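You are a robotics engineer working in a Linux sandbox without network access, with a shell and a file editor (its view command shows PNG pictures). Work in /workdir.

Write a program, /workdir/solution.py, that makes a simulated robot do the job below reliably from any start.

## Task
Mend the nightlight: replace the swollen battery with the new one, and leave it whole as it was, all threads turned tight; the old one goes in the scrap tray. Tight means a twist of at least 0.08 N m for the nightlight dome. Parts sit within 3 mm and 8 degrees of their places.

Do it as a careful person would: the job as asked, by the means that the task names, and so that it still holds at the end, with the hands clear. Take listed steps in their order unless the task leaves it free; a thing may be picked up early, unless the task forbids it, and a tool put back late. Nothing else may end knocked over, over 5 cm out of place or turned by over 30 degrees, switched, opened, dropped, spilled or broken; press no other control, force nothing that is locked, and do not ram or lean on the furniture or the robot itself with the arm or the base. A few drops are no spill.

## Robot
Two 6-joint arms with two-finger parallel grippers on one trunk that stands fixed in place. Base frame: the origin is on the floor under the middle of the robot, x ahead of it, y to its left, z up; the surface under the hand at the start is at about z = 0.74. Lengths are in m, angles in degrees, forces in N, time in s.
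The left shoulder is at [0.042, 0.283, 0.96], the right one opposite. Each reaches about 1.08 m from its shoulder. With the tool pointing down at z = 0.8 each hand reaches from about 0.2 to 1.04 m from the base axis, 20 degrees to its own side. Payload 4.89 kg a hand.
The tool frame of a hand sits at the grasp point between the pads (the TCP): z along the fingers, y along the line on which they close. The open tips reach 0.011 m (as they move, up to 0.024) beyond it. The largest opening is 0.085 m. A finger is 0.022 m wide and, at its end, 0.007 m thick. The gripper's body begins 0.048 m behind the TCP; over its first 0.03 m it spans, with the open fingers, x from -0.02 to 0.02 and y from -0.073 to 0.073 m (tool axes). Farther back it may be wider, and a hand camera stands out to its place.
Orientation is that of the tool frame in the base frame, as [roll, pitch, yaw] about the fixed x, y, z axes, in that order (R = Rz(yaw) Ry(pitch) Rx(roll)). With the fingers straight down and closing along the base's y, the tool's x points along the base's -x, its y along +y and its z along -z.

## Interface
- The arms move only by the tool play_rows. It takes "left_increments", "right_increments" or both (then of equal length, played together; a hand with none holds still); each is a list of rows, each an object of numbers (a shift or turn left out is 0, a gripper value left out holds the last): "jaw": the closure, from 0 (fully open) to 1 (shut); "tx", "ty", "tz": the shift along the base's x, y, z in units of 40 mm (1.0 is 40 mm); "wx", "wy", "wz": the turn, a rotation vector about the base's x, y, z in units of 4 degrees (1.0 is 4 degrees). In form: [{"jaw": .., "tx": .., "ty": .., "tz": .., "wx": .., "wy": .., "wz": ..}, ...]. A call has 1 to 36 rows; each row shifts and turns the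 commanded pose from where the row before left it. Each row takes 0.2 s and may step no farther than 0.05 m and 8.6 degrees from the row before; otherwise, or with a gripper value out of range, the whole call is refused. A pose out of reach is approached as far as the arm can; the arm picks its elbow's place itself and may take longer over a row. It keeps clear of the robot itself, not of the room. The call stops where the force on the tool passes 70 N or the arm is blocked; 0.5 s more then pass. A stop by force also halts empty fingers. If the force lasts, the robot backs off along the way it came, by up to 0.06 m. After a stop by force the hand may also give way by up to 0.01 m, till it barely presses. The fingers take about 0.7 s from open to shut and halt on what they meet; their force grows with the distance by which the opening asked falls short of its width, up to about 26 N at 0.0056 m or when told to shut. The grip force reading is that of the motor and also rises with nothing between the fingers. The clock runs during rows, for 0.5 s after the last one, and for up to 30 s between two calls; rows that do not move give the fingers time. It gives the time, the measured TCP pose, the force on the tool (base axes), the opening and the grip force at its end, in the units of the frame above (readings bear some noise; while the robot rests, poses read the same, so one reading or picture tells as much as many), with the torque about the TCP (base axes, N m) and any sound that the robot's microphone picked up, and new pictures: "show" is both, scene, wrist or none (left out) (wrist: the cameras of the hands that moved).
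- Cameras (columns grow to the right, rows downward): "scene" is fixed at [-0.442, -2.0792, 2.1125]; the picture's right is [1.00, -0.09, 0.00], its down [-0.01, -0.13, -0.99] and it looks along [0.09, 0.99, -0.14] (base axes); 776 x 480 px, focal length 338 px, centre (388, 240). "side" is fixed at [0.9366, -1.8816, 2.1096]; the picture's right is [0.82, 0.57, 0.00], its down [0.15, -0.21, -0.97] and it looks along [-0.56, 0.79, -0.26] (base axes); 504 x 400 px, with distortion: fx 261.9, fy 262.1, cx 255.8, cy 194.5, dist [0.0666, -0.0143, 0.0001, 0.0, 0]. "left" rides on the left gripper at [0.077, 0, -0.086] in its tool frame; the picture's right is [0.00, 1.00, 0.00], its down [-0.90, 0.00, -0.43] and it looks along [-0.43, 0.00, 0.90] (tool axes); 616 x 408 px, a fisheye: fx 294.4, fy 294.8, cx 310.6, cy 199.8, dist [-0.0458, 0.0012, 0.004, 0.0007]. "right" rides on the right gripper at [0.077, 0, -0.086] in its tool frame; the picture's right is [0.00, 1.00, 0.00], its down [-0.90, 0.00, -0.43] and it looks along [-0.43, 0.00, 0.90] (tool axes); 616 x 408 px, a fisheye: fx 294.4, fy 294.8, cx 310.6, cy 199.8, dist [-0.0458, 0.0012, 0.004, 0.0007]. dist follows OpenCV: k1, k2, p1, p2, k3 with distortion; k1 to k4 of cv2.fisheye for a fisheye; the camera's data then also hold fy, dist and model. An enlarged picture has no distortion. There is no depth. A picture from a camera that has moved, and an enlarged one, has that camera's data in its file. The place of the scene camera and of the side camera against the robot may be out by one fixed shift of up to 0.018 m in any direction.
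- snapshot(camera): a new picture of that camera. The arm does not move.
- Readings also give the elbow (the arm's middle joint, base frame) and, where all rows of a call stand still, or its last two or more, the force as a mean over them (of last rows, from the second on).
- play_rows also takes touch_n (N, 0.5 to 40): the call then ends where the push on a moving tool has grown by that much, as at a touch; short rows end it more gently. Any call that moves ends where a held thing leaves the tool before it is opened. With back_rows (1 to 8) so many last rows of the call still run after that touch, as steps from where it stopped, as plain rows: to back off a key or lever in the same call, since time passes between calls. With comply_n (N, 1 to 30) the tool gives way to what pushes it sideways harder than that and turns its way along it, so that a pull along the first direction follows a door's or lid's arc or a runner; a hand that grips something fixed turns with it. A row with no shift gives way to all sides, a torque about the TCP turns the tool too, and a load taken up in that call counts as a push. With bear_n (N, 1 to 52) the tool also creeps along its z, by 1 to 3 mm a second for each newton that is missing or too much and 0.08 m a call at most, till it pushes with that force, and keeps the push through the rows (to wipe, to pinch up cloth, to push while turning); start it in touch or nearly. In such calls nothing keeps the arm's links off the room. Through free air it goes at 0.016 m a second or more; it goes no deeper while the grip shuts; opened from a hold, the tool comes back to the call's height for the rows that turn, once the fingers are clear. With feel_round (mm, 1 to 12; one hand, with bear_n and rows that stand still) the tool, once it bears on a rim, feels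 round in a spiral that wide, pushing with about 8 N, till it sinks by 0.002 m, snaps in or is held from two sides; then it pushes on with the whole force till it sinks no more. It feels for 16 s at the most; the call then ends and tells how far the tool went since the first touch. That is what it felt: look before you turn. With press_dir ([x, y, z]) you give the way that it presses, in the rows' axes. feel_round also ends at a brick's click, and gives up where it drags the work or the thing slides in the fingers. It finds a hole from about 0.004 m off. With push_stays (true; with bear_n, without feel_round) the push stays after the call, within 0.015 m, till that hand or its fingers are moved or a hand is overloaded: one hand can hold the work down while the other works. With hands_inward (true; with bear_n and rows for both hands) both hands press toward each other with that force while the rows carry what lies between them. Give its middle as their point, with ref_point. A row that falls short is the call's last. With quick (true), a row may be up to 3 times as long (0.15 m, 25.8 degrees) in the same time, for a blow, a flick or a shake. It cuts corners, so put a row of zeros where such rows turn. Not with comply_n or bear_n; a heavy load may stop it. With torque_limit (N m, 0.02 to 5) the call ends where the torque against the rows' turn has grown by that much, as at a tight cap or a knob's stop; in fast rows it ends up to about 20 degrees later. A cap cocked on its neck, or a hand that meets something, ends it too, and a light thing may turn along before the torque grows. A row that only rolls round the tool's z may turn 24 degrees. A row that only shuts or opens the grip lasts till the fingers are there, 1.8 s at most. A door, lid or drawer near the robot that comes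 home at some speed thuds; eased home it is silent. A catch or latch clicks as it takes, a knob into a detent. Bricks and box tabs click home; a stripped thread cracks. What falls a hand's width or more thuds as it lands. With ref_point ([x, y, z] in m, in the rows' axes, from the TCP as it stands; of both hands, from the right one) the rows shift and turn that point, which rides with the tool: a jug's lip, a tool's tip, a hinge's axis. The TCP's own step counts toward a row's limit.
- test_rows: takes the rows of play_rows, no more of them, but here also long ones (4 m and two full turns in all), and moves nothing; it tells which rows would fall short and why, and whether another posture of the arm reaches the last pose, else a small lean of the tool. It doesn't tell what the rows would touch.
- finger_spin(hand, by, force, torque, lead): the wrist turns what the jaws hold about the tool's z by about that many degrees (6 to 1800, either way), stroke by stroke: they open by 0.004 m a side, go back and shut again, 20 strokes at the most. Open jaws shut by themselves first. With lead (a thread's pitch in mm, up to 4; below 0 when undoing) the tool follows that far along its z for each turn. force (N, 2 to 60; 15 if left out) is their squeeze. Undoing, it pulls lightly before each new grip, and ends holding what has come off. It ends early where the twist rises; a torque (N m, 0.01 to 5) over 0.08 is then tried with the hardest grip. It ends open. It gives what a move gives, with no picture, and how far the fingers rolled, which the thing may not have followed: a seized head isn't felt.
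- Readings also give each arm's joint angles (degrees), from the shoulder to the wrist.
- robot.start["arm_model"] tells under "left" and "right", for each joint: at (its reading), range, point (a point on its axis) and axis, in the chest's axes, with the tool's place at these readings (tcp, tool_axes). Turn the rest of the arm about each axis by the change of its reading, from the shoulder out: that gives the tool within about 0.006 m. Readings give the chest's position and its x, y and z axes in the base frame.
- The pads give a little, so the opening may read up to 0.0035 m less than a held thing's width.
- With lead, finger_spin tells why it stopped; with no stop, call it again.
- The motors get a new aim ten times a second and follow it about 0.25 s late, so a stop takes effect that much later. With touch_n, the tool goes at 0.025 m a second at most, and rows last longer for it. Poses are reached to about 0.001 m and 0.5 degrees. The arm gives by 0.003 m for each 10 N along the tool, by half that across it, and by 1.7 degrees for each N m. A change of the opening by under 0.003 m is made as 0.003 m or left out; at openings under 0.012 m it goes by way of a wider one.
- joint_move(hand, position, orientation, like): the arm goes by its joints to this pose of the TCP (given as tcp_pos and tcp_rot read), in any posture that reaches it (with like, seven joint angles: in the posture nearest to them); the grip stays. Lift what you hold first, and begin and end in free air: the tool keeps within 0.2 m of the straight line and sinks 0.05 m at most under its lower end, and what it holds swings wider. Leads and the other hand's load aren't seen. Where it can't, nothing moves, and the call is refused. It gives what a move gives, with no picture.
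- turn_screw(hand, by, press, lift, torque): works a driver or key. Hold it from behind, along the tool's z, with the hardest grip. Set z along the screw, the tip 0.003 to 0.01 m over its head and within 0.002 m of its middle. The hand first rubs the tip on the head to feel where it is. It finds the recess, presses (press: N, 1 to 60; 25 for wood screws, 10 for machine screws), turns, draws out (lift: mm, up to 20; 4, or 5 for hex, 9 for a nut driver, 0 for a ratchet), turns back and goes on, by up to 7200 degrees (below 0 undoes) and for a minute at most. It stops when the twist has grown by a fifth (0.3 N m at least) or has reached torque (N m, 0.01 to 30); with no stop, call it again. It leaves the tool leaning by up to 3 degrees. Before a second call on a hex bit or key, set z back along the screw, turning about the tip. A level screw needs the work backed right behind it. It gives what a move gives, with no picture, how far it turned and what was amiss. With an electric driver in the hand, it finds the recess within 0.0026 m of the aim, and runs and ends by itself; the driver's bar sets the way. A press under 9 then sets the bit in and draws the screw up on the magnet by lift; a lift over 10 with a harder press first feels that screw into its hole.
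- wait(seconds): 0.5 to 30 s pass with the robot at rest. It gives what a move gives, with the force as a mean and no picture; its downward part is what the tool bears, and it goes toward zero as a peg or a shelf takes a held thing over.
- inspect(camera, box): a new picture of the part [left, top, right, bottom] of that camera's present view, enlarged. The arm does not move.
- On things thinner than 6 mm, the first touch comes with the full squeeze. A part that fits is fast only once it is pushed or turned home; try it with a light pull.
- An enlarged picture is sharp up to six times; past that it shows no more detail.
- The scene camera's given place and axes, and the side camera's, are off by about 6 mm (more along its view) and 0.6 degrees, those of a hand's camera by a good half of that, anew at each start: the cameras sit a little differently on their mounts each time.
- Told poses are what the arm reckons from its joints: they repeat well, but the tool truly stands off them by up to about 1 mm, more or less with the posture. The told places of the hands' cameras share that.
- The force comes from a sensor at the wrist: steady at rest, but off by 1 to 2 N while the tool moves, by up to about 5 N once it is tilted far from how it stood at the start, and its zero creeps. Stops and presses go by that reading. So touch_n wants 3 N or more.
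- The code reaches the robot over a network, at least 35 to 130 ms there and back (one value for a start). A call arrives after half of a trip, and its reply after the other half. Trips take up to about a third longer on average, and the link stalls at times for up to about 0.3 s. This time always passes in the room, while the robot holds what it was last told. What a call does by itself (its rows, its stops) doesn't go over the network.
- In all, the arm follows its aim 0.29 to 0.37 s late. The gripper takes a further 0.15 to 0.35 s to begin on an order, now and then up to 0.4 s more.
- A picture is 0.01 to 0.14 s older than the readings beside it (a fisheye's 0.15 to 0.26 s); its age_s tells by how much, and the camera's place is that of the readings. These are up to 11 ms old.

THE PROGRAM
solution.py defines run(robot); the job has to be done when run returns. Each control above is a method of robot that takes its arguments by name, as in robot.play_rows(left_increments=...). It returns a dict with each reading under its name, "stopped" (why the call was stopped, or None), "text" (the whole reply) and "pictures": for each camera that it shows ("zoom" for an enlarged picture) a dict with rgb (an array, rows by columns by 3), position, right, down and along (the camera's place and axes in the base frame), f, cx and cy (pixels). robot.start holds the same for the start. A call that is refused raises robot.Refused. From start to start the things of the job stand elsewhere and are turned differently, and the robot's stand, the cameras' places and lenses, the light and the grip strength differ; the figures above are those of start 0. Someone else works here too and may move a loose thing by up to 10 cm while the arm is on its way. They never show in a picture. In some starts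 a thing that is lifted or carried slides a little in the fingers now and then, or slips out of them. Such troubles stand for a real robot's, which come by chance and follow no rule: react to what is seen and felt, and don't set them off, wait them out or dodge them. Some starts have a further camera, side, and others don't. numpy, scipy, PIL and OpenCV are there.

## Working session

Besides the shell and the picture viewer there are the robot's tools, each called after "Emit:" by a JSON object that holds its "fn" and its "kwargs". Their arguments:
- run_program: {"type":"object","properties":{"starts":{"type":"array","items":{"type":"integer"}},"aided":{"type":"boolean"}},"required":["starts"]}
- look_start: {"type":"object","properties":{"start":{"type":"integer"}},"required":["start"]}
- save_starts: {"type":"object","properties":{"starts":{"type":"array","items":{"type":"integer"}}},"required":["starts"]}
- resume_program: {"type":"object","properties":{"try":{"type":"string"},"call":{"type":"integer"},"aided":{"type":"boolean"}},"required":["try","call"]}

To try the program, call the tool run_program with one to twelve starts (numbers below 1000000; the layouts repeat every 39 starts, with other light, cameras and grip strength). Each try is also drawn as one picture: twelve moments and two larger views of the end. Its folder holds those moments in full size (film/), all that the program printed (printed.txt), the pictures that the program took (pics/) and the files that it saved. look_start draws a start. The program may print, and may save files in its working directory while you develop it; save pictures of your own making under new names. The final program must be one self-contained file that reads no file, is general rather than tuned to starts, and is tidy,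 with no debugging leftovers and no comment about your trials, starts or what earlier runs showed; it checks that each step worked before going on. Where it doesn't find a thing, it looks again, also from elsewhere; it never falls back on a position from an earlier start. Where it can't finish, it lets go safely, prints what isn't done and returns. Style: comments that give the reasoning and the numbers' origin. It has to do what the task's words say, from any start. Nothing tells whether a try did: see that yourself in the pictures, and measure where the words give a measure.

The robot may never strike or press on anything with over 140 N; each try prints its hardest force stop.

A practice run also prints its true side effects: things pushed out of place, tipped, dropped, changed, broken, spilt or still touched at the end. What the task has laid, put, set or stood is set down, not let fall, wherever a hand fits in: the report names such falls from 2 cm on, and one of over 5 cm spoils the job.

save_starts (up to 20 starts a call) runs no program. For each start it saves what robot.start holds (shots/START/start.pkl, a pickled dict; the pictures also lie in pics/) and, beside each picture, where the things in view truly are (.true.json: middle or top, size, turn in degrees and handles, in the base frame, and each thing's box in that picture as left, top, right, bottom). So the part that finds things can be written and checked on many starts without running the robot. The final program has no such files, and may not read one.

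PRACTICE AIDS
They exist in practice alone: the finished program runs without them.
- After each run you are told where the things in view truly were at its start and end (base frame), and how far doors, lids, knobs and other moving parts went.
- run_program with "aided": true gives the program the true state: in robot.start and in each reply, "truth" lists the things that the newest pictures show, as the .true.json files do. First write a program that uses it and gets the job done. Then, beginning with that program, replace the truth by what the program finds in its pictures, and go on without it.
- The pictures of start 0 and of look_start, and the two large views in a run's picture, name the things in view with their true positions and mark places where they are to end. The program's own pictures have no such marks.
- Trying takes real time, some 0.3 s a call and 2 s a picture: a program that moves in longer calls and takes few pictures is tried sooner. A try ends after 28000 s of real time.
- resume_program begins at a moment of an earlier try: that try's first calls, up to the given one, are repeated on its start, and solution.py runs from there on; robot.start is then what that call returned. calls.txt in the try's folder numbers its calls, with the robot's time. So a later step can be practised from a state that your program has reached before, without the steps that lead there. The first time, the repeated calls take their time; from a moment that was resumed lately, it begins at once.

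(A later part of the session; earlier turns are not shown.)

Emit:
{"fn": "run_program", "kwargs": {"starts": [0,1,2,3,4,5], "aided": true}}

```text
start 0: the program ran to its end; ended at 402 s after 198 calls; force stops 0; side effects: none; picture: runs/029_start0/film.png
truly, at the start (base frame, m): nightlight base middle [0.814, -0.039, 0.782], turned -108.0 degrees; prism lens middle [0.824, -0.042, 0.851], turned -108.0 degrees; new battery middle [0.817, 0.286, 0.753], turned -87.0 degrees; light board middle [0.824, -0.042, 0.83], turned -108.0 degrees; nightlight dome middle [0.824, -0.042, 0.842], turned -108.0 degrees; lamp scrap top [0.802, -0.331, 0.744], turned -62.0 degrees; scrap tray middle [0.802, -0.331, 0.746], turned -62.0 degrees; spares tray middle [0.817, 0.286, 0.746], turned -87.0 degrees
truly, at the end (base frame, m): nightlight base middle [0.692, 0.042, 0.782], turned -100.0 degrees; prism lens middle [0.82, -0.14, 0.756], turned -130.0 degrees; new battery middle [0.817, 0.286, 0.753], turned -87.0 degrees; light board middle [0.654, -0.165, 0.754], turned -100.0 degrees; nightlight dome middle [0.65, -0.425, 0.799], turned -36.0 degrees; swollen battery middle [0.803, -0.33, 0.753], turned 139.0 degrees; lamp scrap top [0.802, -0.331, 0.744], turned -62.0 degrees; scrap tray middle [0.802, -0.331, 0.746], turned -62.0 degrees; spares tray middle [0.817, 0.286, 0.746], turned -87.0 degrees
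dome d19: way 1 r63; true tilt 26 r33 z0.857
lens d39: way 0 r216; true tilt 0 r219 z0.756
light board d29: way 0 r32; true tilt 17 r27 z0.837
swollen battery d42: way 1 r134; true tilt 180 r134 z0.749
Stopped: ENOUGH. Not done: put in the new battery; put back the light board; put back the lens; screw the dome on tight; slide the lamp back.
calls 198 t 402.4

start 1: the program ran to its end; ended at 406 s after 171 calls; force stops 0; side effects: none; picture: runs/029_start1/film.png
truly, at the start (base frame, m): nightlight base middle [0.801, 0.105, 0.782], turned -127.0 degrees; prism lens middle [0.809, 0.099, 0.851], turned -127.0 degrees; new battery middle [0.822, 0.272, 0.753], turned -85.0 degrees; light board middle [0.809, 0.099, 0.83], turned -127.0 degrees; nightlight dome middle [0.809, 0.099, 0.842], turned -127.0 degrees; lamp scrap top [0.8, -0.322, 0.744], turned -114.0 degrees; spares tray middle [0.822, 0.272, 0.746], turned -85.0 degrees
truly, at the end (base frame, m): nightlight base middle [0.7, 0.044, 0.782], turned -99.0 degrees; prism lens middle [0.819, -0.139, 0.756], turned -40.0 degrees; new battery middle [0.822, 0.272, 0.753], turned -85.0 degrees; light board middle [0.737, -0.055, 0.754], turned -139.0 degrees; nightlight dome middle [0.655, -0.425, 0.799], turned -134.0 degrees; swollen battery middle [0.71, 0.042, 0.802], turned -99.0 degrees; lamp scrap top [0.8, -0.322, 0.744], turned -114.0 degrees; spares tray middle [0.822, 0.272, 0.746], turned -85.0 degrees
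dome d38: way 0 r4; true tilt 0 r1 z0.846
lens d21: way 1 r84; true tilt 180 r85 z0.756
lens d21: way 0 r196; true tilt 0 r196 z0.756
light board d26: way 1 r66; true tilt 54 r72 z0.784
Stopped: the light board is not to be found. Not done: take off the light board; lay the swollen battery in the scrap tray; put in the new battery; put back the light board; put back the lens; screw the dome on tight; slide the lamp back.
calls 171 t 405.6

start 2: the program ran to its end; ended at 411 s after 176 calls; force stops 0; side effects: lamp battery old was dropped, not set down; picture: runs/029_start2/film.png
truly, at the start (base frame, m): nightlight base middle [0.866, 0.052, 0.782], turned -92.0 degrees; prism lens middle [0.877, 0.051, 0.851], turned -92.0 degrees; new battery middle [0.858, 0.269, 0.753], turned -93.0 degrees; light board middle [0.877, 0.051, 0.83], turned -92.0 degrees; nightlight dome middle [0.877, 0.051, 0.842], turned -92.0 degrees; lamp scrap top [0.915, -0.365, 0.744], turned -85.0 degrees
truly, at the end (base frame, m): nightlight base middle [0.784, -0.01, 0.782], turned -99.0 degrees; prism lens middle [0.745, -0.34, 0.756], turned -129.0 degrees; new battery middle [0.858, 0.269, 0.753], turned -93.0 degrees; light board middle [0.783, -0.227, 0.754], turned -100.0 degrees; nightlight dome middle [0.79, -0.514, 0.799], turned -132.0 degrees; swollen battery middle [0.802, -0.206, 0.76], turned 157.0 degrees; lamp scrap top [0.915, -0.365, 0.744], turned -85.0 degrees; scrap tray middle [0.915, -0.365, 0.746], turned -85.0 degrees; spares tray middle [0.858, 0.269, 0.746], turned -93.0 degrees
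dome d27: way 0 r3; true tilt 0 r2 z0.846
lens d28: way 0 r197; true tilt 0 r197 z0.756
light board d26: way 0 r98; true tilt 0 r98 z0.754
swollen battery d45: way 2 r183; true tilt 90 r191 z0.76
Stopped: the swollen battery is not to be found. Not done: lay the swollen battery in the scrap tray; put in the new battery; put back the light board; put back the lens; screw the dome on tight; slide the lamp back.
calls 176 t 410.9

start 3: the program ran to its end; ended at 466 s after 224 calls; force stops 0; side effects: lamp battery old was dropped, not set down; picture: runs/029_start3/film.png
truly, at the start (base frame, m): nightlight base middle [0.768, -0.095, 0.782], turned -121.0 degrees; prism lens middle [0.777, -0.1, 0.851], turned -121.0 degrees; new battery middle [0.776, 0.299, 0.753], turned -92.0 degrees; light board middle [0.777, -0.1, 0.83], turned -121.0 degrees; nightlight dome middle [0.777, -0.1, 0.842], turned -121.0 degrees; lamp scrap top [0.793, -0.335, 0.744], turned -79.0 degrees; scrap tray middle [0.793, -0.335, 0.746], turned -79.0 degrees; spares tray middle [0.776, 0.299, 0.746], turned -92.0 degrees
truly, at the end (base frame, m): nightlight base middle [0.696, 0.042, 0.782], turned -100.0 degrees; prism lens middle [0.82, -0.14, 0.756], turned 140.0 degrees; new battery middle [0.776, 0.299, 0.753], turned -92.0 degrees; light board middle [0.656, -0.165, 0.754], turned -100.0 degrees; nightlight dome middle [0.65, -0.445, 0.799], turned 172.0 degrees; swollen battery middle [0.686, -0.168, 0.758], turned 82.0 degrees; lamp scrap top [0.793, -0.335, 0.744], turned -79.0 degrees; scrap tray middle [0.793, -0.335, 0.746], turned -79.0 degrees; spares tray middle [0.776, 0.299, 0.746], turned -92.0 degrees; nightlight leaflet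 middle [1.019, 0.12, 0.873], turned -84.0 degrees
dome d16: way 1 r59; true tilt 25 r32 z0.857
lens d29: way 1 r114; true tilt 180 r117 z0.756
light board d25: way 0 r29; true tilt 16 r26 z0.837
swollen battery d43: way 1 r211; true tilt 29 r209 z0.758
Stopped: the swollen battery is not to be found. Not done: lay the swollen battery in the scrap tray; put in the new battery; put back the light board; put back the lens; screw the dome on tight; slide the lamp back.
calls 224 t 466.4

start 4: the program ran to its end; ended at 332 s after 73 calls; force stops 0; side effects: none; picture: runs/029_start4/film.png
truly, at the start (base frame, m): nightlight base middle [0.722, 0.014, 0.782], turned -116.0 degrees; prism lens middle [0.732, 0.009, 0.851], turned -116.0 degrees; new battery middle [0.827, 0.363, 0.753], turned -119.0 degrees; light board middle [0.732, 0.009, 0.83], turned -116.0 degrees; nightlight dome middle [0.732, 0.009, 0.842], turned -116.0 degrees; lamp scrap top [0.787, -0.234, 0.744], turned -114.0 degrees; scrap tray middle [0.787, -0.234, 0.746], turned -114.0 degrees
truly, at the end (base frame, m): nightlight base middle [0.701, 0.046, 0.782], turned -97.0 degrees; prism lens middle [0.712, 0.044, 0.851], turned -97.0 degrees; new battery middle [0.827, 0.363, 0.753], turned -119.0 degrees; light board middle [0.712, 0.045, 0.83], turned -97.0 degrees; nightlight dome middle [0.712, 0.045, 0.846], turned -132.0 degrees; lamp scrap top [0.787, -0.234, 0.744], turned -114.0 degrees; scrap tray middle [0.787, -0.234, 0.746], turned -114.0 degrees; spares tray middle [0.827, 0.363, 0.746], turned -119.0 degrees; nightlight leaflet middle [1.067, 0.206, 0.873], turned -100.0 degrees
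truly, parts that move: mailer front wall turns from 90 (shut) to 0 (open) degrees: 0 at the start, 0 to 0 on the way, 0 at the end; mailer right front ear turns from 90 (shut) to 0 (open) degrees: -0 at the start, -0 to -0 on the way, -0 at the end
dome d37: way 0 r2; true tilt 0 r1 z0.846
Stopped: the dome does not come off. Not done: take off the dome; take off the lens; take off the light board; lay the swollen battery in the scrap tray; put in the new battery; put back the light board; put back the lens; screw the dome on tight; slide the lamp back.
calls 73 t 332.0

start 5: the program ran to its end; ended at 178 s after 71 calls; force stops 0; side effects: none; picture: runs/029_start5/film.png
truly, at the start (base frame, m): nightlight base middle [0.802, 0.095, 0.782], turned -85.0 degrees; prism lens middle [0.813, 0.096, 0.851], turned -85.0 degrees; new battery middle [0.741, 0.299, 0.753], turned -94.0 degrees; light board middle [0.813, 0.096, 0.83], turned -85.0 degrees; nightlight dome middle [0.813, 0.096, 0.842], turned -85.0 degrees; lamp scrap top [0.832, -0.323, 0.744], turned -117.0 degrees; spares tray middle [0.741, 0.299, 0.746], turned -94.0 degrees; scrap tray middle [0.832, -0.323, 0.746], turned -117.0 degrees
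truly, at the end (base frame, m): nightlight base middle [0.697, 0.042, 0.782], turned -100.0 degrees; prism lens middle [0.708, 0.04, 0.851], turned -100.0 degrees; new battery middle [0.741, 0.299, 0.753], turned -94.0 degrees; light board middle [0.708, 0.04, 0.83], turned -100.0 degrees; nightlight dome middle [0.65, -0.366, 0.799], turned -99.0 degrees; lamp scrap top [0.832, -0.323, 0.744], turned -117.0 degrees; spares tray middle [0.741, 0.299, 0.746], turned -94.0 degrees; nightlight leaflet middle [1.024, 0.173, 0.873], turned -86.0 degrees
dome d21: way 0 r3; true tilt 0 r410 z0.799
Stopped: the dome is not to be found. Not done: take off the dome; take off the lens; take off the light board; lay the swollen battery in the scrap tray; put in the new battery; put back the light board; put back the lens; screw the dome on tight; slide the lamp back.
calls 71 t 178.4
```

```bash
cd /workdir; ls; wc -l main.py main_v3.py; cat mk.sh mkd.sh; cat drop_tail.py
```

```text
aided.py
cal.pkl
d1.txt
d2.txt
db.py
dev_tail.py
drop_tail.py
e1.py
ev.py
f1.py
fitdims.py
fp.py
inj_tail.py
kin.py
lg.py
lib0.py
lv.py
main.py
main_v1.py
main_v2.py
main_v3.py
mk.sh
mkd.sh
mm.py
mont.py
mv.py
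o1.py
o10.py
o2.py
o3.py
o4.py
o5.py
o6.py
o7.py
o8.py
o9.py
ol.py
ol2.py
ol3.py
ortho.py
pics
rg.py
rl.py
runs
shapes.py
shots
sl.py
sm.py
solution.py
start0
t1.py
t2.py
t3.py
t4.py
t5.py
t6.py
t7.py
tab.py
tv.py
v
vis.py
  1155 main.py
  1097 main_v3.py
  2252 total
#!/bin/bash
cd /workdir
case "$1" in clean) cp main.py solution.py;; inj) cat main.py dev_tail.py inj_tail.py > solution.py;; *) cat main.py dev_tail.py > solution.py;; esac
python3 -c "import solution"; wc -l solution.py
#!/bin/bash
cd /workdir; (cat main.py dev_tail.py drop_tail.py; echo "_DROPS = $1") > solution.py; python3 -c "import solution"


# ===== edge-drop injection: each listed part slips once over the lamp's edge =====
_carry, _todo = Job.carry, {}
def carry(s, hand, target):
    part = hand.part
    if not _todo.get('rng'):
        _todo['rng'] = np.random.default_rng(int(abs(s.left.pose.at[0] * 1e6 + s.work.at[1] * 1e7 + s.home.at[0] * 1e7)))
    if apart(hand.aim.at, s.base.at) < 0.01 and not s.on_lamp(target) and part.name in _DROPS and part.name not in _todo:
        _todo[part.name] = 1
        way = target.at - s.base.at; way[2] = 0; way /= np.linalg.norm(way)
        d = _todo['rng'].uniform(*_DROPS[part.name])
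        _carry(s, hand, s.seat_of(part)); hand.go(hand.aim.at + d * way, settle=True)
        hand.part = None; hand.play([{'jaw': 0.0}] + [{}] * 4); hand.play([{'jaw': 1.0}])
        _say('   INJECT drop', part.name, round(d * 1000)); _todo['d'] = d
        raise Dropped
    _carry(s, hand, target)
_search = Job.search
def search(s, hand, things, near):
    for k, (thing, pose) in enumerate(_search(s, hand, things, near)):
        if len(things) > 1:
            t = _TRUTH.get({'dome': 'nightlight dome', 'lens': 'prism lens'}.get(thing.name, thing.name))
            print(f"{thing.name} d{_todo.get('d', 0) * 1000:.0f}: way {[x is thing for x in things].index(True)} r{apart(pose.at, s.base.at) * 1000:.0f}; true tilt {t['tilt']} r{apart(t['centre'], s.base.at) * 1000:.0f} z{t['centre'][2]}")
        yield thing, pose
Job.carry, Job.search = carry, search
class _Enough(Exception): pass
def _stop(s): raise GiveUp('ENOUGH')
Job.fit_new_battery = _stop
```

```bash
cd /workdir; sed -n 1,420p main.py
```

```text
"""Mend the nightlight: swap its swollen battery for the new one and close it up again.

The left hand holds the loose lamp by the block on its base and slides it to where both arms reach it.
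The right hand unscrews the dome, lifts off lens and light board, and lays the old battery in the scrap
tray.  The left hand snaps in the new battery, the right hand builds the lamp up again and turns the
dome tight, and the lamp is slid back.  Every thing is found by fitting its outline to a hand camera's
picture.  Lengths are in m, angles in degrees, forces in N.
"""
from collections import namedtuple
from contextlib import suppress
from functools import partial

import cv2
import numpy as np
from scipy.spatial.transform import Rotation

TABLE = 0.74        # height of the work surface, from the robot's description
FULL_GAP = 0.0853   # what the open fingers read
UP = np.array([0.0, 0.0, 1.0])
# The upright axes that the arms swing about, from the arm model.  With the tool pointing down a hand
# gets 0.92 from its axis at table height, and 0.86 at the height to which the dome is lifted.
SWING_AXIS = {'left': np.array([0.06, 0.42]), 'right': np.array([0.06, -0.42])}


class GiveUp(Exception):
    """A step could not be done."""


class OutOfReach(GiveUp):
    """The arm does not get to a pose."""


class Dropped(Exception):
    """The held part has left the fingers."""


# ---------------------------------------------------------------------------------------- geometry

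def about_z(yaw):
    return Rotation.from_euler('z', yaw, degrees=True).as_matrix()


def wrap(angle):
    return (angle + 180) % 360 - 180


def apart(a, b):
    """Distance on the table, for single points or arrays of them."""
    return np.linalg.norm(np.asarray(a)[..., :2] - np.asarray(b)[..., :2], axis=-1)


def off_line(points, start, end):
    """Distance on the table from the straight stretch between start and end."""
    way = end[:2] - start[:2]
    share = np.clip((points - start[:2]) @ way / max(way @ way, 1e-9), 0, 1)
    return apart(points, start[:2] + share[..., None] * way)


def turn_between(old, new):
    """The rotation vector, in base axes, that takes one set of axes to another."""
    return Rotation.from_matrix(new @ old.T).as_rotvec(degrees=True)


def tool_axes(yaw, tilt):
    """Fingers down, the camera on the side away from `yaw`, the tips swung toward `yaw` by `tilt`."""
    return Rotation.from_euler('ZY', [yaw, -tilt], degrees=True).as_matrix() @ np.diag([-1.0, 1.0, -1.0])


def yaw_and_tilt(axes):
    yaw = np.degrees(np.arctan2(-axes[0, 1], axes[1, 1]))
    return yaw, np.degrees(np.arcsin(np.clip(axes[:, 2] @ about_z(yaw)[:, 0], -1, 1)))


class Pose:
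    """A place and a set of axes.  A thing's own origin is the middle of its underside."""

    def __init__(self, at, axes=None, yaw=0.0):
        self.at = np.array(at, float)
        self.axes = about_z(yaw) if axes is None else axes

    def __matmul__(self, other):
        return Pose(self.place(other.at), self.axes @ other.axes)

    def inverse(self):
        return Pose(-self.at @ self.axes, self.axes.T)

    def place(self, points):
        return np.asarray(points) @ self.axes.T + self.at

    def nudged(self, step):
        """Shifted by step[:3] and turned by step[3:], both in base axes."""
        return Pose(self.at + step[:3], Rotation.from_rotvec(step[3:], degrees=True).as_matrix() @ self.axes)

    def raised(self, height):
        return Pose(self.at + height * UP, self.axes)

    @property
    def yaw(self):
        a = self.axes
        return np.degrees(np.arctan2(a[1, 0] - a[0, 1], a[0, 0] + a[1, 1]))

    @property
    def lean(self):
        return np.degrees(np.arccos(np.clip(self.axes[2, 2], -1, 1)))


# ------------------------------------------------------------------------- what the things look like

# A patch is a convex piece of a thing.  Its outline shows as a step in `hue`, a mix of red, green and
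# blue that is larger inside than outside.  Mixes that add up to zero ignore shadows.  `count` spots are
# spread round the outline, and `shown` leaves out those where it merges with the rest of the thing.
Patch = namedtuple('Patch', 'points hue count shown', defaults=[None])
DARK, WHITE, PALE = (-1 / 3, -1 / 3, -1 / 3), (0, 0, 1), (1, 0, 0)
RED, GREEN, BLUE, BRASS, LILAC = (1, -1, 0), (-1, 1, 0), (-1, 0, 1), (1, 0, -1), (-0.3, -0.7, 1)


def lathe(*profile, y=0.0, sides=48):
    """Points on the rings (radius, height) of a round body."""
    a = np.linspace(0, 2 * np.pi, sides, endpoint=False)
    return np.vstack([np.c_[r * np.cos(a), y + r * np.sin(a), np.full(sides, z)] for r, z in profile])


def box(xs, ys, zs):
    return np.array([(x, y, z) for x in xs for y in ys for z in zs], float)


def both(half):
    return -half, half


def rounded(corners, radius):
    """A box with rounded edges: balls of that radius at its inner corners."""
    a = np.linspace(-np.pi / 2, np.pi / 2, 7)
    ball = lathe(*zip(radius * np.cos(a), radius * np.sin(a)), sides=16)
    return np.vstack([ball + corner for corner in corners])


def pad_shape(side):
    """An open finger's pad in tool axes: 22 by 37 mm, its tip 11 mm past the TCP and rounded by 5 mm.
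    Only the tip and the inner face stand out against the table."""
    tip = [(s * (0.006 + 0.005 * np.cos(a)), 0.006 + 0.005 * np.sin(a))
           for s in both(1) for a in np.linspace(0, np.pi / 2, 5)]
    points = [(x, side * (FULL_GAP / 2 + depth), z)
              for x, z in tip + [(0.011, -0.0263), (-0.011, -0.0263)] for depth in (0, 0.0064)]
    return Patch(np.array(points), DARK, 200, lambda x, y, z: (z > 0.003) | (abs(y) < FULL_GAP / 2 + 0.002))


def dome_shape(height):
    """The white knob and its top, and both walls of the purple shell.  The skirt is too clear to show."""
    a = np.radians(np.arange(0, 80, 10))
    knob = lathe((0.0162, 0.0973), (0.0162, 0.1168), (0.014, 0.119))
    inner = lathe((0.0513, 0.0363), *zip(0.0513 * np.cos(a), 0.0503 + 0.049 * np.sin(a)))
    outer = lathe((0.0548, 0), *zip(0.0548 * np.cos(a), 0.0492 + 0.053 * np.sin(a)))
    return [Patch(knob + height * UP, (0, 1, 0), 70), Patch(lathe((0.014, 0.119 + height)), WHITE, 40),
            Patch(inner + height * UP, DARK, 80), Patch(outer + height * UP, DARK, 100, lambda x, y, z: z > height + 0.02)]


# All sizes were measured in pictures rectified to the height of each feature.  The lamp's own axes have
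# the block toward -x and the red end of the cradle, and so of a battery, toward -y.
PADS = [pad_shape(1), pad_shape(-1)]
BLOCK_SHAPE = [Patch(box((-0.0755, -0.05), both(0.0215), zs), WHITE, count, lambda x, y, z: x < -0.057)
               for zs, count in (((0.004, 0.029), 80), ((0.0295,), 50))]
BASE_SHAPE = [
    Patch(lathe((0.0496, 0.042), (0.0496, 0.0506)), DARK, 120),                                    # deck
    *[Patch(lathe((0.005, 0.066), (0.005, 0.076), y=y), WHITE, 24) for y in both(0.037)],          # posts
    *[Patch(lathe((0.0024, 0.076), (0.0024, 0.084), y=y), BRASS, 20) for y in both(0.037)],        # pins
    *[Patch(box(both(0.0197), (end * 0.015, end * 0.0275), (0.053, 0.0658)), hue, 40,              # cradle
            lambda x, y, z: abs(y) > 0.016) for end, hue in ((1, WHITE), (-1, RED))]]
BOARD_SHAPE = [
    Patch(lathe((0.044, 0.001), (0.044, 0.003)), GREEN, 120),
    *[Patch(box((0.0298, 0.0346), both(0.0024), (0.004,)) @ about_z(a).T, PALE, 12)                # LEDs
      for a in range(15, 360, 30)],
    *[Patch(lathe((0.003, 0.003), y=y), RED, 16) for y in both(0.037)]]                            # holes
FACETS = lathe((0.0273, 0.0083), (0.025, 0.0188), (0.0198, 0.026), (0.01, 0.0287), sides=12)
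LENS_SHAPE = [
    Patch(np.vstack([lathe((0.0272, 0), (0.0272, 0.0083)), FACETS]), LILAC, 120),                  # faint shell
    Patch(np.vstack([lathe((0.0271, 0.0093)), lathe((0.019, 0.0266), sides=12)]), LILAC, 100)]     # bluer core
LABEL = box(both(0.0106), (-0.0106, 0.0184), (0.0185,))
NEW_SHAPE = [
    Patch(LABEL, PALE, 80),
    Patch(box(both(0.0166), (-0.0165, 0.0244), (0.001, 0.0176)), BLUE, 80),
    Patch(box(both(0.0166), (-0.0244, -0.0165), (0.001, 0.0176)), RED, 40)]
OLD_SHAPE = [
    Patch(LABEL, PALE, 110, lambda x, y, z: (x > 0.004) | (y > 0.008)),
    Patch(lathe((0.0113, 0.0185)) - [0.007, 0.004, 0], DARK, 80, lambda x, y, z: np.minimum(x, y) > -0.008),  # stain
    Patch(rounded(box(both(0.0116), both(0.0195), (0.005, 0.013)), 0.005), GREEN, 50, lambda x, y, z: y > -0.014),
    Patch(box(both(0.0165), (-0.0235, -0.0157), (0.0176,)), RED, 60, lambda x, y, z: y > -0.023)]
TRAY_SHAPE = [Patch(np.vstack([lathe((0.01, 0.003), (0.01, 0.012), sides=16) + corner
                               for corner in box(both(0.0445), both(0.0495), (0,))]), RED, 160)]

# fit: the share of the outline that must lie on edges to count as found.  doubt: by how many mm and
# degrees height and lean may come out wrong in a close-up.  span: its yaw is sought this far either way;
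# for the lamp that is the half turn in which a hand gets at the block.  period: it looks the same again
# after this turn.  radius and top bound it.
Thing = namedtuple('Thing', 'name shape fit doubt span period radius top')
LAMP = Thing('nightlight', dome_shape(0.042) + BLOCK_SHAPE, 0.4, 5, 90, 360, 0.055, 0.161)
BASE = Thing('lamp base', BASE_SHAPE, 0.4, 5, 90, 360, 0.055, 0.085)
TRAY = Thing('scrap tray', TRAY_SHAPE, 0.4, 5, 90, 180, 0.08, 0.013)

# width: what the shut fingers read on it; opening leaves them 11 mm or more a side.  grip: the TCP's
# height over its underside, so that the tips end 2 to 4 mm above what it stands on or has below the
# grip.  turns: the hand's yaws against its own that give this grip, the usual one first.  seat: the
# height of its underside in the lamp.  lean: how far it lies from upright; the hand tilts along with it.
Part = namedtuple('Part', Thing._fields + ('width', 'opening', 'grip', 'turns', 'seat', 'lean'), defaults=[0])
ROUND = sorted(range(-90, 181, 30), key=abs)    # as far as the right wrist winds over the lamp
DOME = Part('dome', dome_shape(0), 0.32, 2.5, 0, 360, 0.055, 0.119, 0.032, 0.060, 0.1235, ROUND, 0.042)
LENS = Part('lens', LENS_SHAPE, 0.4, 30, 15, 30, 0.028, 0.032, 0.054, 0.078, 0.0212, ROUND, 0.095)
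BOARD = Part('light board', BOARD_SHAPE, 0.5, 2, 90, 180, 0.044, 0.028, 0.024, 0.048, 0.028, ROUND, 0.076)
OLD = Part('swollen battery', OLD_SHAPE, 0.5, 8, 180, 360, 0.03, 0.018, 0.034, 0.056, 0.0275, (90, -90), 0.053)
NEW = Part('new battery', NEW_SHAPE, 0.62, 2, 180, 360, 0.03, 0.018, 0.034, 0.056, 0.0275, (-90, 90), 0.053)


def askew(part, shape, lean, along, height, **changes):
    """A part that leans toward -x.  It is gripped `along` its axis, at that height over the table."""
    axes = Rotation.from_euler('y', -lean, degrees=True).as_matrix()
    shape = [Patch((patch.points - along * UP) @ axes.T + height * UP, patch.hue, patch.count) for patch in shape]
    return part._replace(shape=shape, lean=lean, grip=height, **{'span': 180, 'period': 360, 'turns': (0,), **changes})


def label_down(width, height):
    """The old battery where its label doesn't show: a grey body and a red end."""
    body = rounded(box(both(width / 2 - 0.0054), (-0.012, 0.0195), (0.005, height - 0.005)), 0.005)
    end = box(both(width / 2 - 0.0005), (-0.0235, -0.0157), (0.001, height - 0.0004))
    return OLD._replace(shape=[Patch(body, (-1, 0, 0.6), 100), Patch(end, RED, 60)], top=height, width=width,
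                        opening=width + 0.022, grip=height + 0.0095)


# The other ways in which a part comes to rest when it slips over the lamp's edge: the dome hooked on
# the lens or on its side, the lens upside down, the board propped against the lamp.
MOTOR = Patch(lathe((0.012, 0.004), (0.012, 0.018)), (1, -1, 0.3), 50)
FALLEN = {
    DOME.name: [askew(DOME, DOME.shape, 25, 0.1235, 0.175, top=0.2),
                askew(DOME, DOME.shape, 127, 0.112, 0.024, radius=0.11)],
    LENS.name: [askew(LENS, LENS.shape[:1], 180, 0.006, 0.026, span=0, turns=ROUND)],
    BOARD.name: [askew(BOARD, [BOARD.shape[0], MOTOR], 33, 0.028, 0.047, top=0.06)],
    OLD.name: [label_down(0.034, 0.018), label_down(0.018, 0.034)]}
# The steepest tilts at the table, with the camera under the hand and on top of it.
TILT_RANGE = (45, -80)

TRAY_FLOOR = 0.004      # of both trays, over the table
PITCH = 0.004           # the dome's thread is one turn long, so a loose dome stands this much higher
TIGHT = 0.2             # N m: 2.5 times what the task asks, and under a third of what the thread bears
SNAP_FORCE = 25         # battery and board click home at 16 to 19 N
# For pressing a part home from above: the fingers' opening, and the TCP's height over its underside when
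# the tips (24 mm ahead of it) meet the battery's top, or the board on either side of its motor.
PRESS = {NEW.name: (0.0, 0.043), BOARD.name: (0.030, 0.027)}


# -------------------------------------------------------------------------------------------- seeing

class View:
    """A picture and the camera that took it."""

    def __init__(self, picture, mount_error):
        self.camera = picture
        self.origin = np.array(picture['position']) + mount_error
        self.axes = np.array([picture['right'], picture['down'], picture['along']])
        self.rgb = cv2.GaussianBlur(np.float32(picture['rgb']), (0, 0), 0.8)    # evens out the grain

    def flat(self, points):
        seen = (points - self.origin) @ self.axes.T
        return seen[..., :2] / np.maximum(seen[..., 2:], 1e-3)

    def pixels(self, points):
        camera, flat = self.camera, self.flat(points)
        if camera.get('model') == 'fisheye':
            r = np.linalg.norm(flat, axis=-1, keepdims=True) + 1e-9
            angle = np.arctan(r)
            flat = flat / r * angle * np.polyval([*camera['dist'][::-1], 1], angle ** 2)
        return flat * [camera['f'], camera.get('fy', camera['f'])] + [camera['cx'], camera['cy']]

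    def scale(self, point):
        """Pixels to the metre at that point."""
        return self.camera['f'] / np.linalg.norm(point - self.origin)

    def hide(self, point, radius):
        """Blank out what stands round that point."""
        middle = np.clip(self.pixels(point), -1e4, 1e4).astype(int).tolist()
        cv2.circle(self.rgb, middle, int(radius * self.scale(point)), (np.nan,) * 3, -1)

    def colours(self, pixels):
        """Colours at a table of pixels; NaN outside the picture."""
        return cv2.remap(self.rgb, np.float32(pixels), None, cv2.INTER_LINEAR,
                         borderMode=cv2.BORDER_CONSTANT, borderValue=(np.nan,) * 3)


def outline(view, shape, pose):
    """Spots on a shape's outline as this view sees it, their outward normals in the picture, and hues."""
    spots, ahead, hues = [], [], []
    for patch in shape:
        flat = np.float32(view.flat(pose.place(patch.points)))
        hull = cv2.convexHull(flat, returnPoints=False)[:, 0]
        hull = np.r_[hull, hull[0]]
        run = np.r_[0, np.cumsum(np.linalg.norm(np.diff(flat[hull], axis=0), axis=1))]
        where = (np.arange(patch.count) + 0.5) / patch.count * run[-1]
        here, there = (np.transpose([np.interp(w, run, c) for c in patch.points[hull].T])
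                       for w in (where, where + run[-1] / 500))
        keep = patch.shown(*here.T) if patch.shown else np.ones(patch.count, bool)
        spots.append(here[keep])
        ahead.append(there[keep])
        hues += [patch.hue] * keep.sum()
    spots = np.vstack(spots)
    along = view.pixels(pose.place(np.vstack(ahead))) - view.pixels(pose.place(spots))
    along /= np.linalg.norm(along, axis=1, keepdims=True) + 1e-12
    return spots, np.c_[along[:, 1], -along[:, 0]], np.float32(hues)


def contrast(inner, outer, hues):
    """The step in hue against the local brightness; the 12 grey levels damp the grain of dark places."""
    return np.nan_to_num(((inner - outer) * hues).sum(-1) / ((inner + outer).mean(-1) / 2 + 12))


def scan(view, shape, pose, reach, grain, turns=(0,), rises=(0,), every=1):
    """Try a grid of poses round `pose`, judged by the contrast across the outline.  Gives the best place
    for each turn that beats its neighbours, the likeliest first."""
    line = np.arange(-int(reach / grain), int(reach / grain) + 1) * grain
    shifts = box(line, line, rises)
    shifts = shifts[apart(shifts, (0, 0)) <= reach + 1e-6]
    scores, poses = [], []
    for turn in turns:
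        turned = pose.nudged([0, 0, 0, 0, 0, turn])
        spots, normals, hues = (a[::every] for a in outline(view, shape, turned))
        across = normals * 0.8 * grain * view.scale(pose.at)
        pixels = view.pixels(turned.place(spots) + shifts[:, None])
        # tanh lets a whole faint outline outvote a few glaring edges.
        score = np.tanh(contrast(view.colours(pixels - across), view.colours(pixels + across), hues) / 0.3).mean(1)
        scores.append(score.max())
        poses.append(Pose(turned.at + shifts[score.argmax()], turned.axes))
    return [poses[k] for k in np.argsort(scores)[::-1] if scores[k] == max(scores[max(k - 2, 0):k + 3])]


def nearest_edges(view, pixels, normals, hues, window):
    """For each pixel the offset of the steepest fall in hue along its normal, and a weight (0: none)."""
    offsets = np.arange(-int(2 * window) - 4, int(2 * window) + 5) / 2
    colours = view.colours(pixels[:, None] + normals[:, None] * offsets[:, None])
    fall = np.nan_to_num(((colours[:, :-6] - colours[:, 6:]) * hues[:, None]).sum(-1))     # over 3 pixels
    rows, peak = np.arange(len(fall)), fall.argmax(1)
    k = np.clip(peak, 1, fall.shape[1] - 2)
    before, top, after = fall[rows, k - 1], fall[rows, k], fall[rows, k + 1]
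    offset = offsets[k + 3] + (before - after) / np.minimum(before - 2 * top + after, -1e-6) / 4
    strength = contrast(colours[rows, k], colours[rows, k + 6], hues)
    found = (k == peak) & (strength > 0.08)     # wood grain and noise stay under that
    return offset * found, np.minimum(strength / 0.24, 1) * found


def refine(view, shape, prior, spread):
    """Least squares of the outline on the picture's edges, in a narrowing window.  `spread` is how far
    each of the six freedoms may stray from `prior`.  Gives the pose and the share that lies on edges."""
    pose, spread = prior, np.array(spread)
    free, scale = np.flatnonzero(spread), view.scale(pose.at)
    for window in (0.002, 0.002, 0.0015, 0.001, 0.0007, 0.0007):
        window = max(2.0, window * scale)
        spots, normals, hues = outline(view, shape, pose)
        pixels = view.pixels(pose.place(spots))
        offset, weight = nearest_edges(view, pixels, normals, hues, window)
        slopes = np.transpose([((view.pixels(pose.nudged(step / 100).place(spots)) - pixels) * normals).sum(1) * 100
                               for step in np.diag(spread)[free]])
        astray = np.r_[pose.at - prior.at, turn_between(prior.axes, pose.axes)][free] / spread[free]
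        change = np.zeros(len(free))
        for soft in (window, window / 2, window / 4):   # edges of other things lose their say
            say = weight / (1 + ((offset - slopes @ change) / soft) ** 2) ** 2
            change = np.linalg.solve(slopes.T @ (slopes * say[:, None]) + np.eye(len(free)),
                                     slopes.T @ (say * offset) - astray)
        pose = pose.nudged(change @ np.diag(spread)[free])
    return pose, np.mean((weight > 0) & (abs(offset - slopes @ change) < max(1.0, 0.0005 * scale)))


def locate(view, thing, guess, reach, span):
    """Find a thing within `reach` and `span` of a guess.  Gives its pose, how well that fits, and how
    well it fits when it stands level at the guessed height."""
    def settle(lead, rise=0.005, lean=5):
        lead = scan(view, thing.shape, lead, 0.006, 0.001, every=2)[0]
        return refine(view, thing.shape, lead, (0.01, 0.01, rise, lean, lean, 5 * bool(span)))

    guess, turns = Pose(guess.at, yaw=guess.yaw), np.arange(-(span // 3), span // 3 + 1) * 3
    rough = scan(view, thing.shape, guess, reach, max(0.003, reach / 60), turns[turns % 15 == 0], every=3)[0]
    # Several turns look alike at first: a battery end for end, the board with its twelve LEDs.
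    leads = scan(view, thing.shape, Pose(rough.at, guess.axes), 0.012, 0.0016, turns, every=2)[:7]
    loose, loose_fit = max(map(settle, leads), key=lambda found: found[1])
    # A wrong height or lean can catch an outline on the wrong edges, so the fit is jolted in those.
    for jolt in np.diag([0, 0, 0.004, 3, 3, 0])[2:5]:
        for sign in both(1):
            pose, fit = settle(loose.nudged(sign * jolt))
            if fit > loose_fit + 0.03:
                loose, loose_fit = pose, fit
    # Height and lean show only weakly in one picture.  Where they come out as expected, within what the
    # thing's outline can tell, taking them as known steadies the fit.  So does one that sank into the table.
    ray = loose.place([0, 0, thing.top / 2]) - view.origin
    at = view.origin + ray * (guess.at[2] + thing.top / 2 - view.origin[2]) / ray[2]
    level, level_fit = settle(Pose([*at[:2], guess.at[2]], yaw=loose.yaw), 0.0005, 0)
    doubt = thing.doubt * max(1, np.linalg.norm(ray) / 0.2) ** 2    # grows with the distance
    expected = max(abs(loose.at[2] - guess.at[2]) * 1000, loose.lean) < doubt and level_fit > loose_fit - 0.15
    pose = level if expected or loose.at[2] < TABLE - 0.003 else loose
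    # Of the yaws that look the same, the one nearest to the guess counts.
    turn = thing.period * round(wrap(guess.yaw - pose.yaw) / thing.period)
    return Pose(pose.at, pose.axes @ about_z(turn)), max(level_fit, loose_fit), level_fit


class Floor:
    """The bare part of the table, as a map with 5 mm cells."""
    CELL = 0.005

    def __init__(self, views, lamp):
        self.cells = np.stack(np.meshgrid(np.arange(0.4, 1.1, self.CELL), np.arange(-0.75, 0.6, self.CELL),
                                          indexing='ij'), -1)
        bare = apart(self.cells, lamp.at) < 0.09    # the lamp with its block will be slid off this
        for view in views:      # tall things hide other cells from each camera, so one sighting will do
            rgb = np.nan_to_num(view.colours(view.pixels(np.insert(self.cells, 2, TABLE, axis=-1))))
            light = rgb.mean(-1) + 1
            # Against its brightness, the wood's red exceeds its blue by 0.45 and its green by 0.15.
            wood = (abs(rgb @ BRASS / light - 0.5) < 0.3) & (abs(rgb @ RED / light - 0.15) < 0.2)
            if wood.any():      # brown things on the floor lie in far deeper shade
                bare |= wood & (light > 0.55 * np.median(light[wood]))
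        bare = cv2.medianBlur(np.uint8(bare), 3)
        # How far each cell is from the table's edge and from what stands on it.
        self.room = cv2.distanceTransform(np.pad(bare, 1), cv2.DIST_L2, 5)[1:-1, 1:-1] * self.CELL

    def room_on_way(self, start):
        """For each cell, the least room along the straight way to it from `start`."""
        ways = np.linspace(self.cells, np.broadcast_to(start[:2], self.cells.shape), 25)
```

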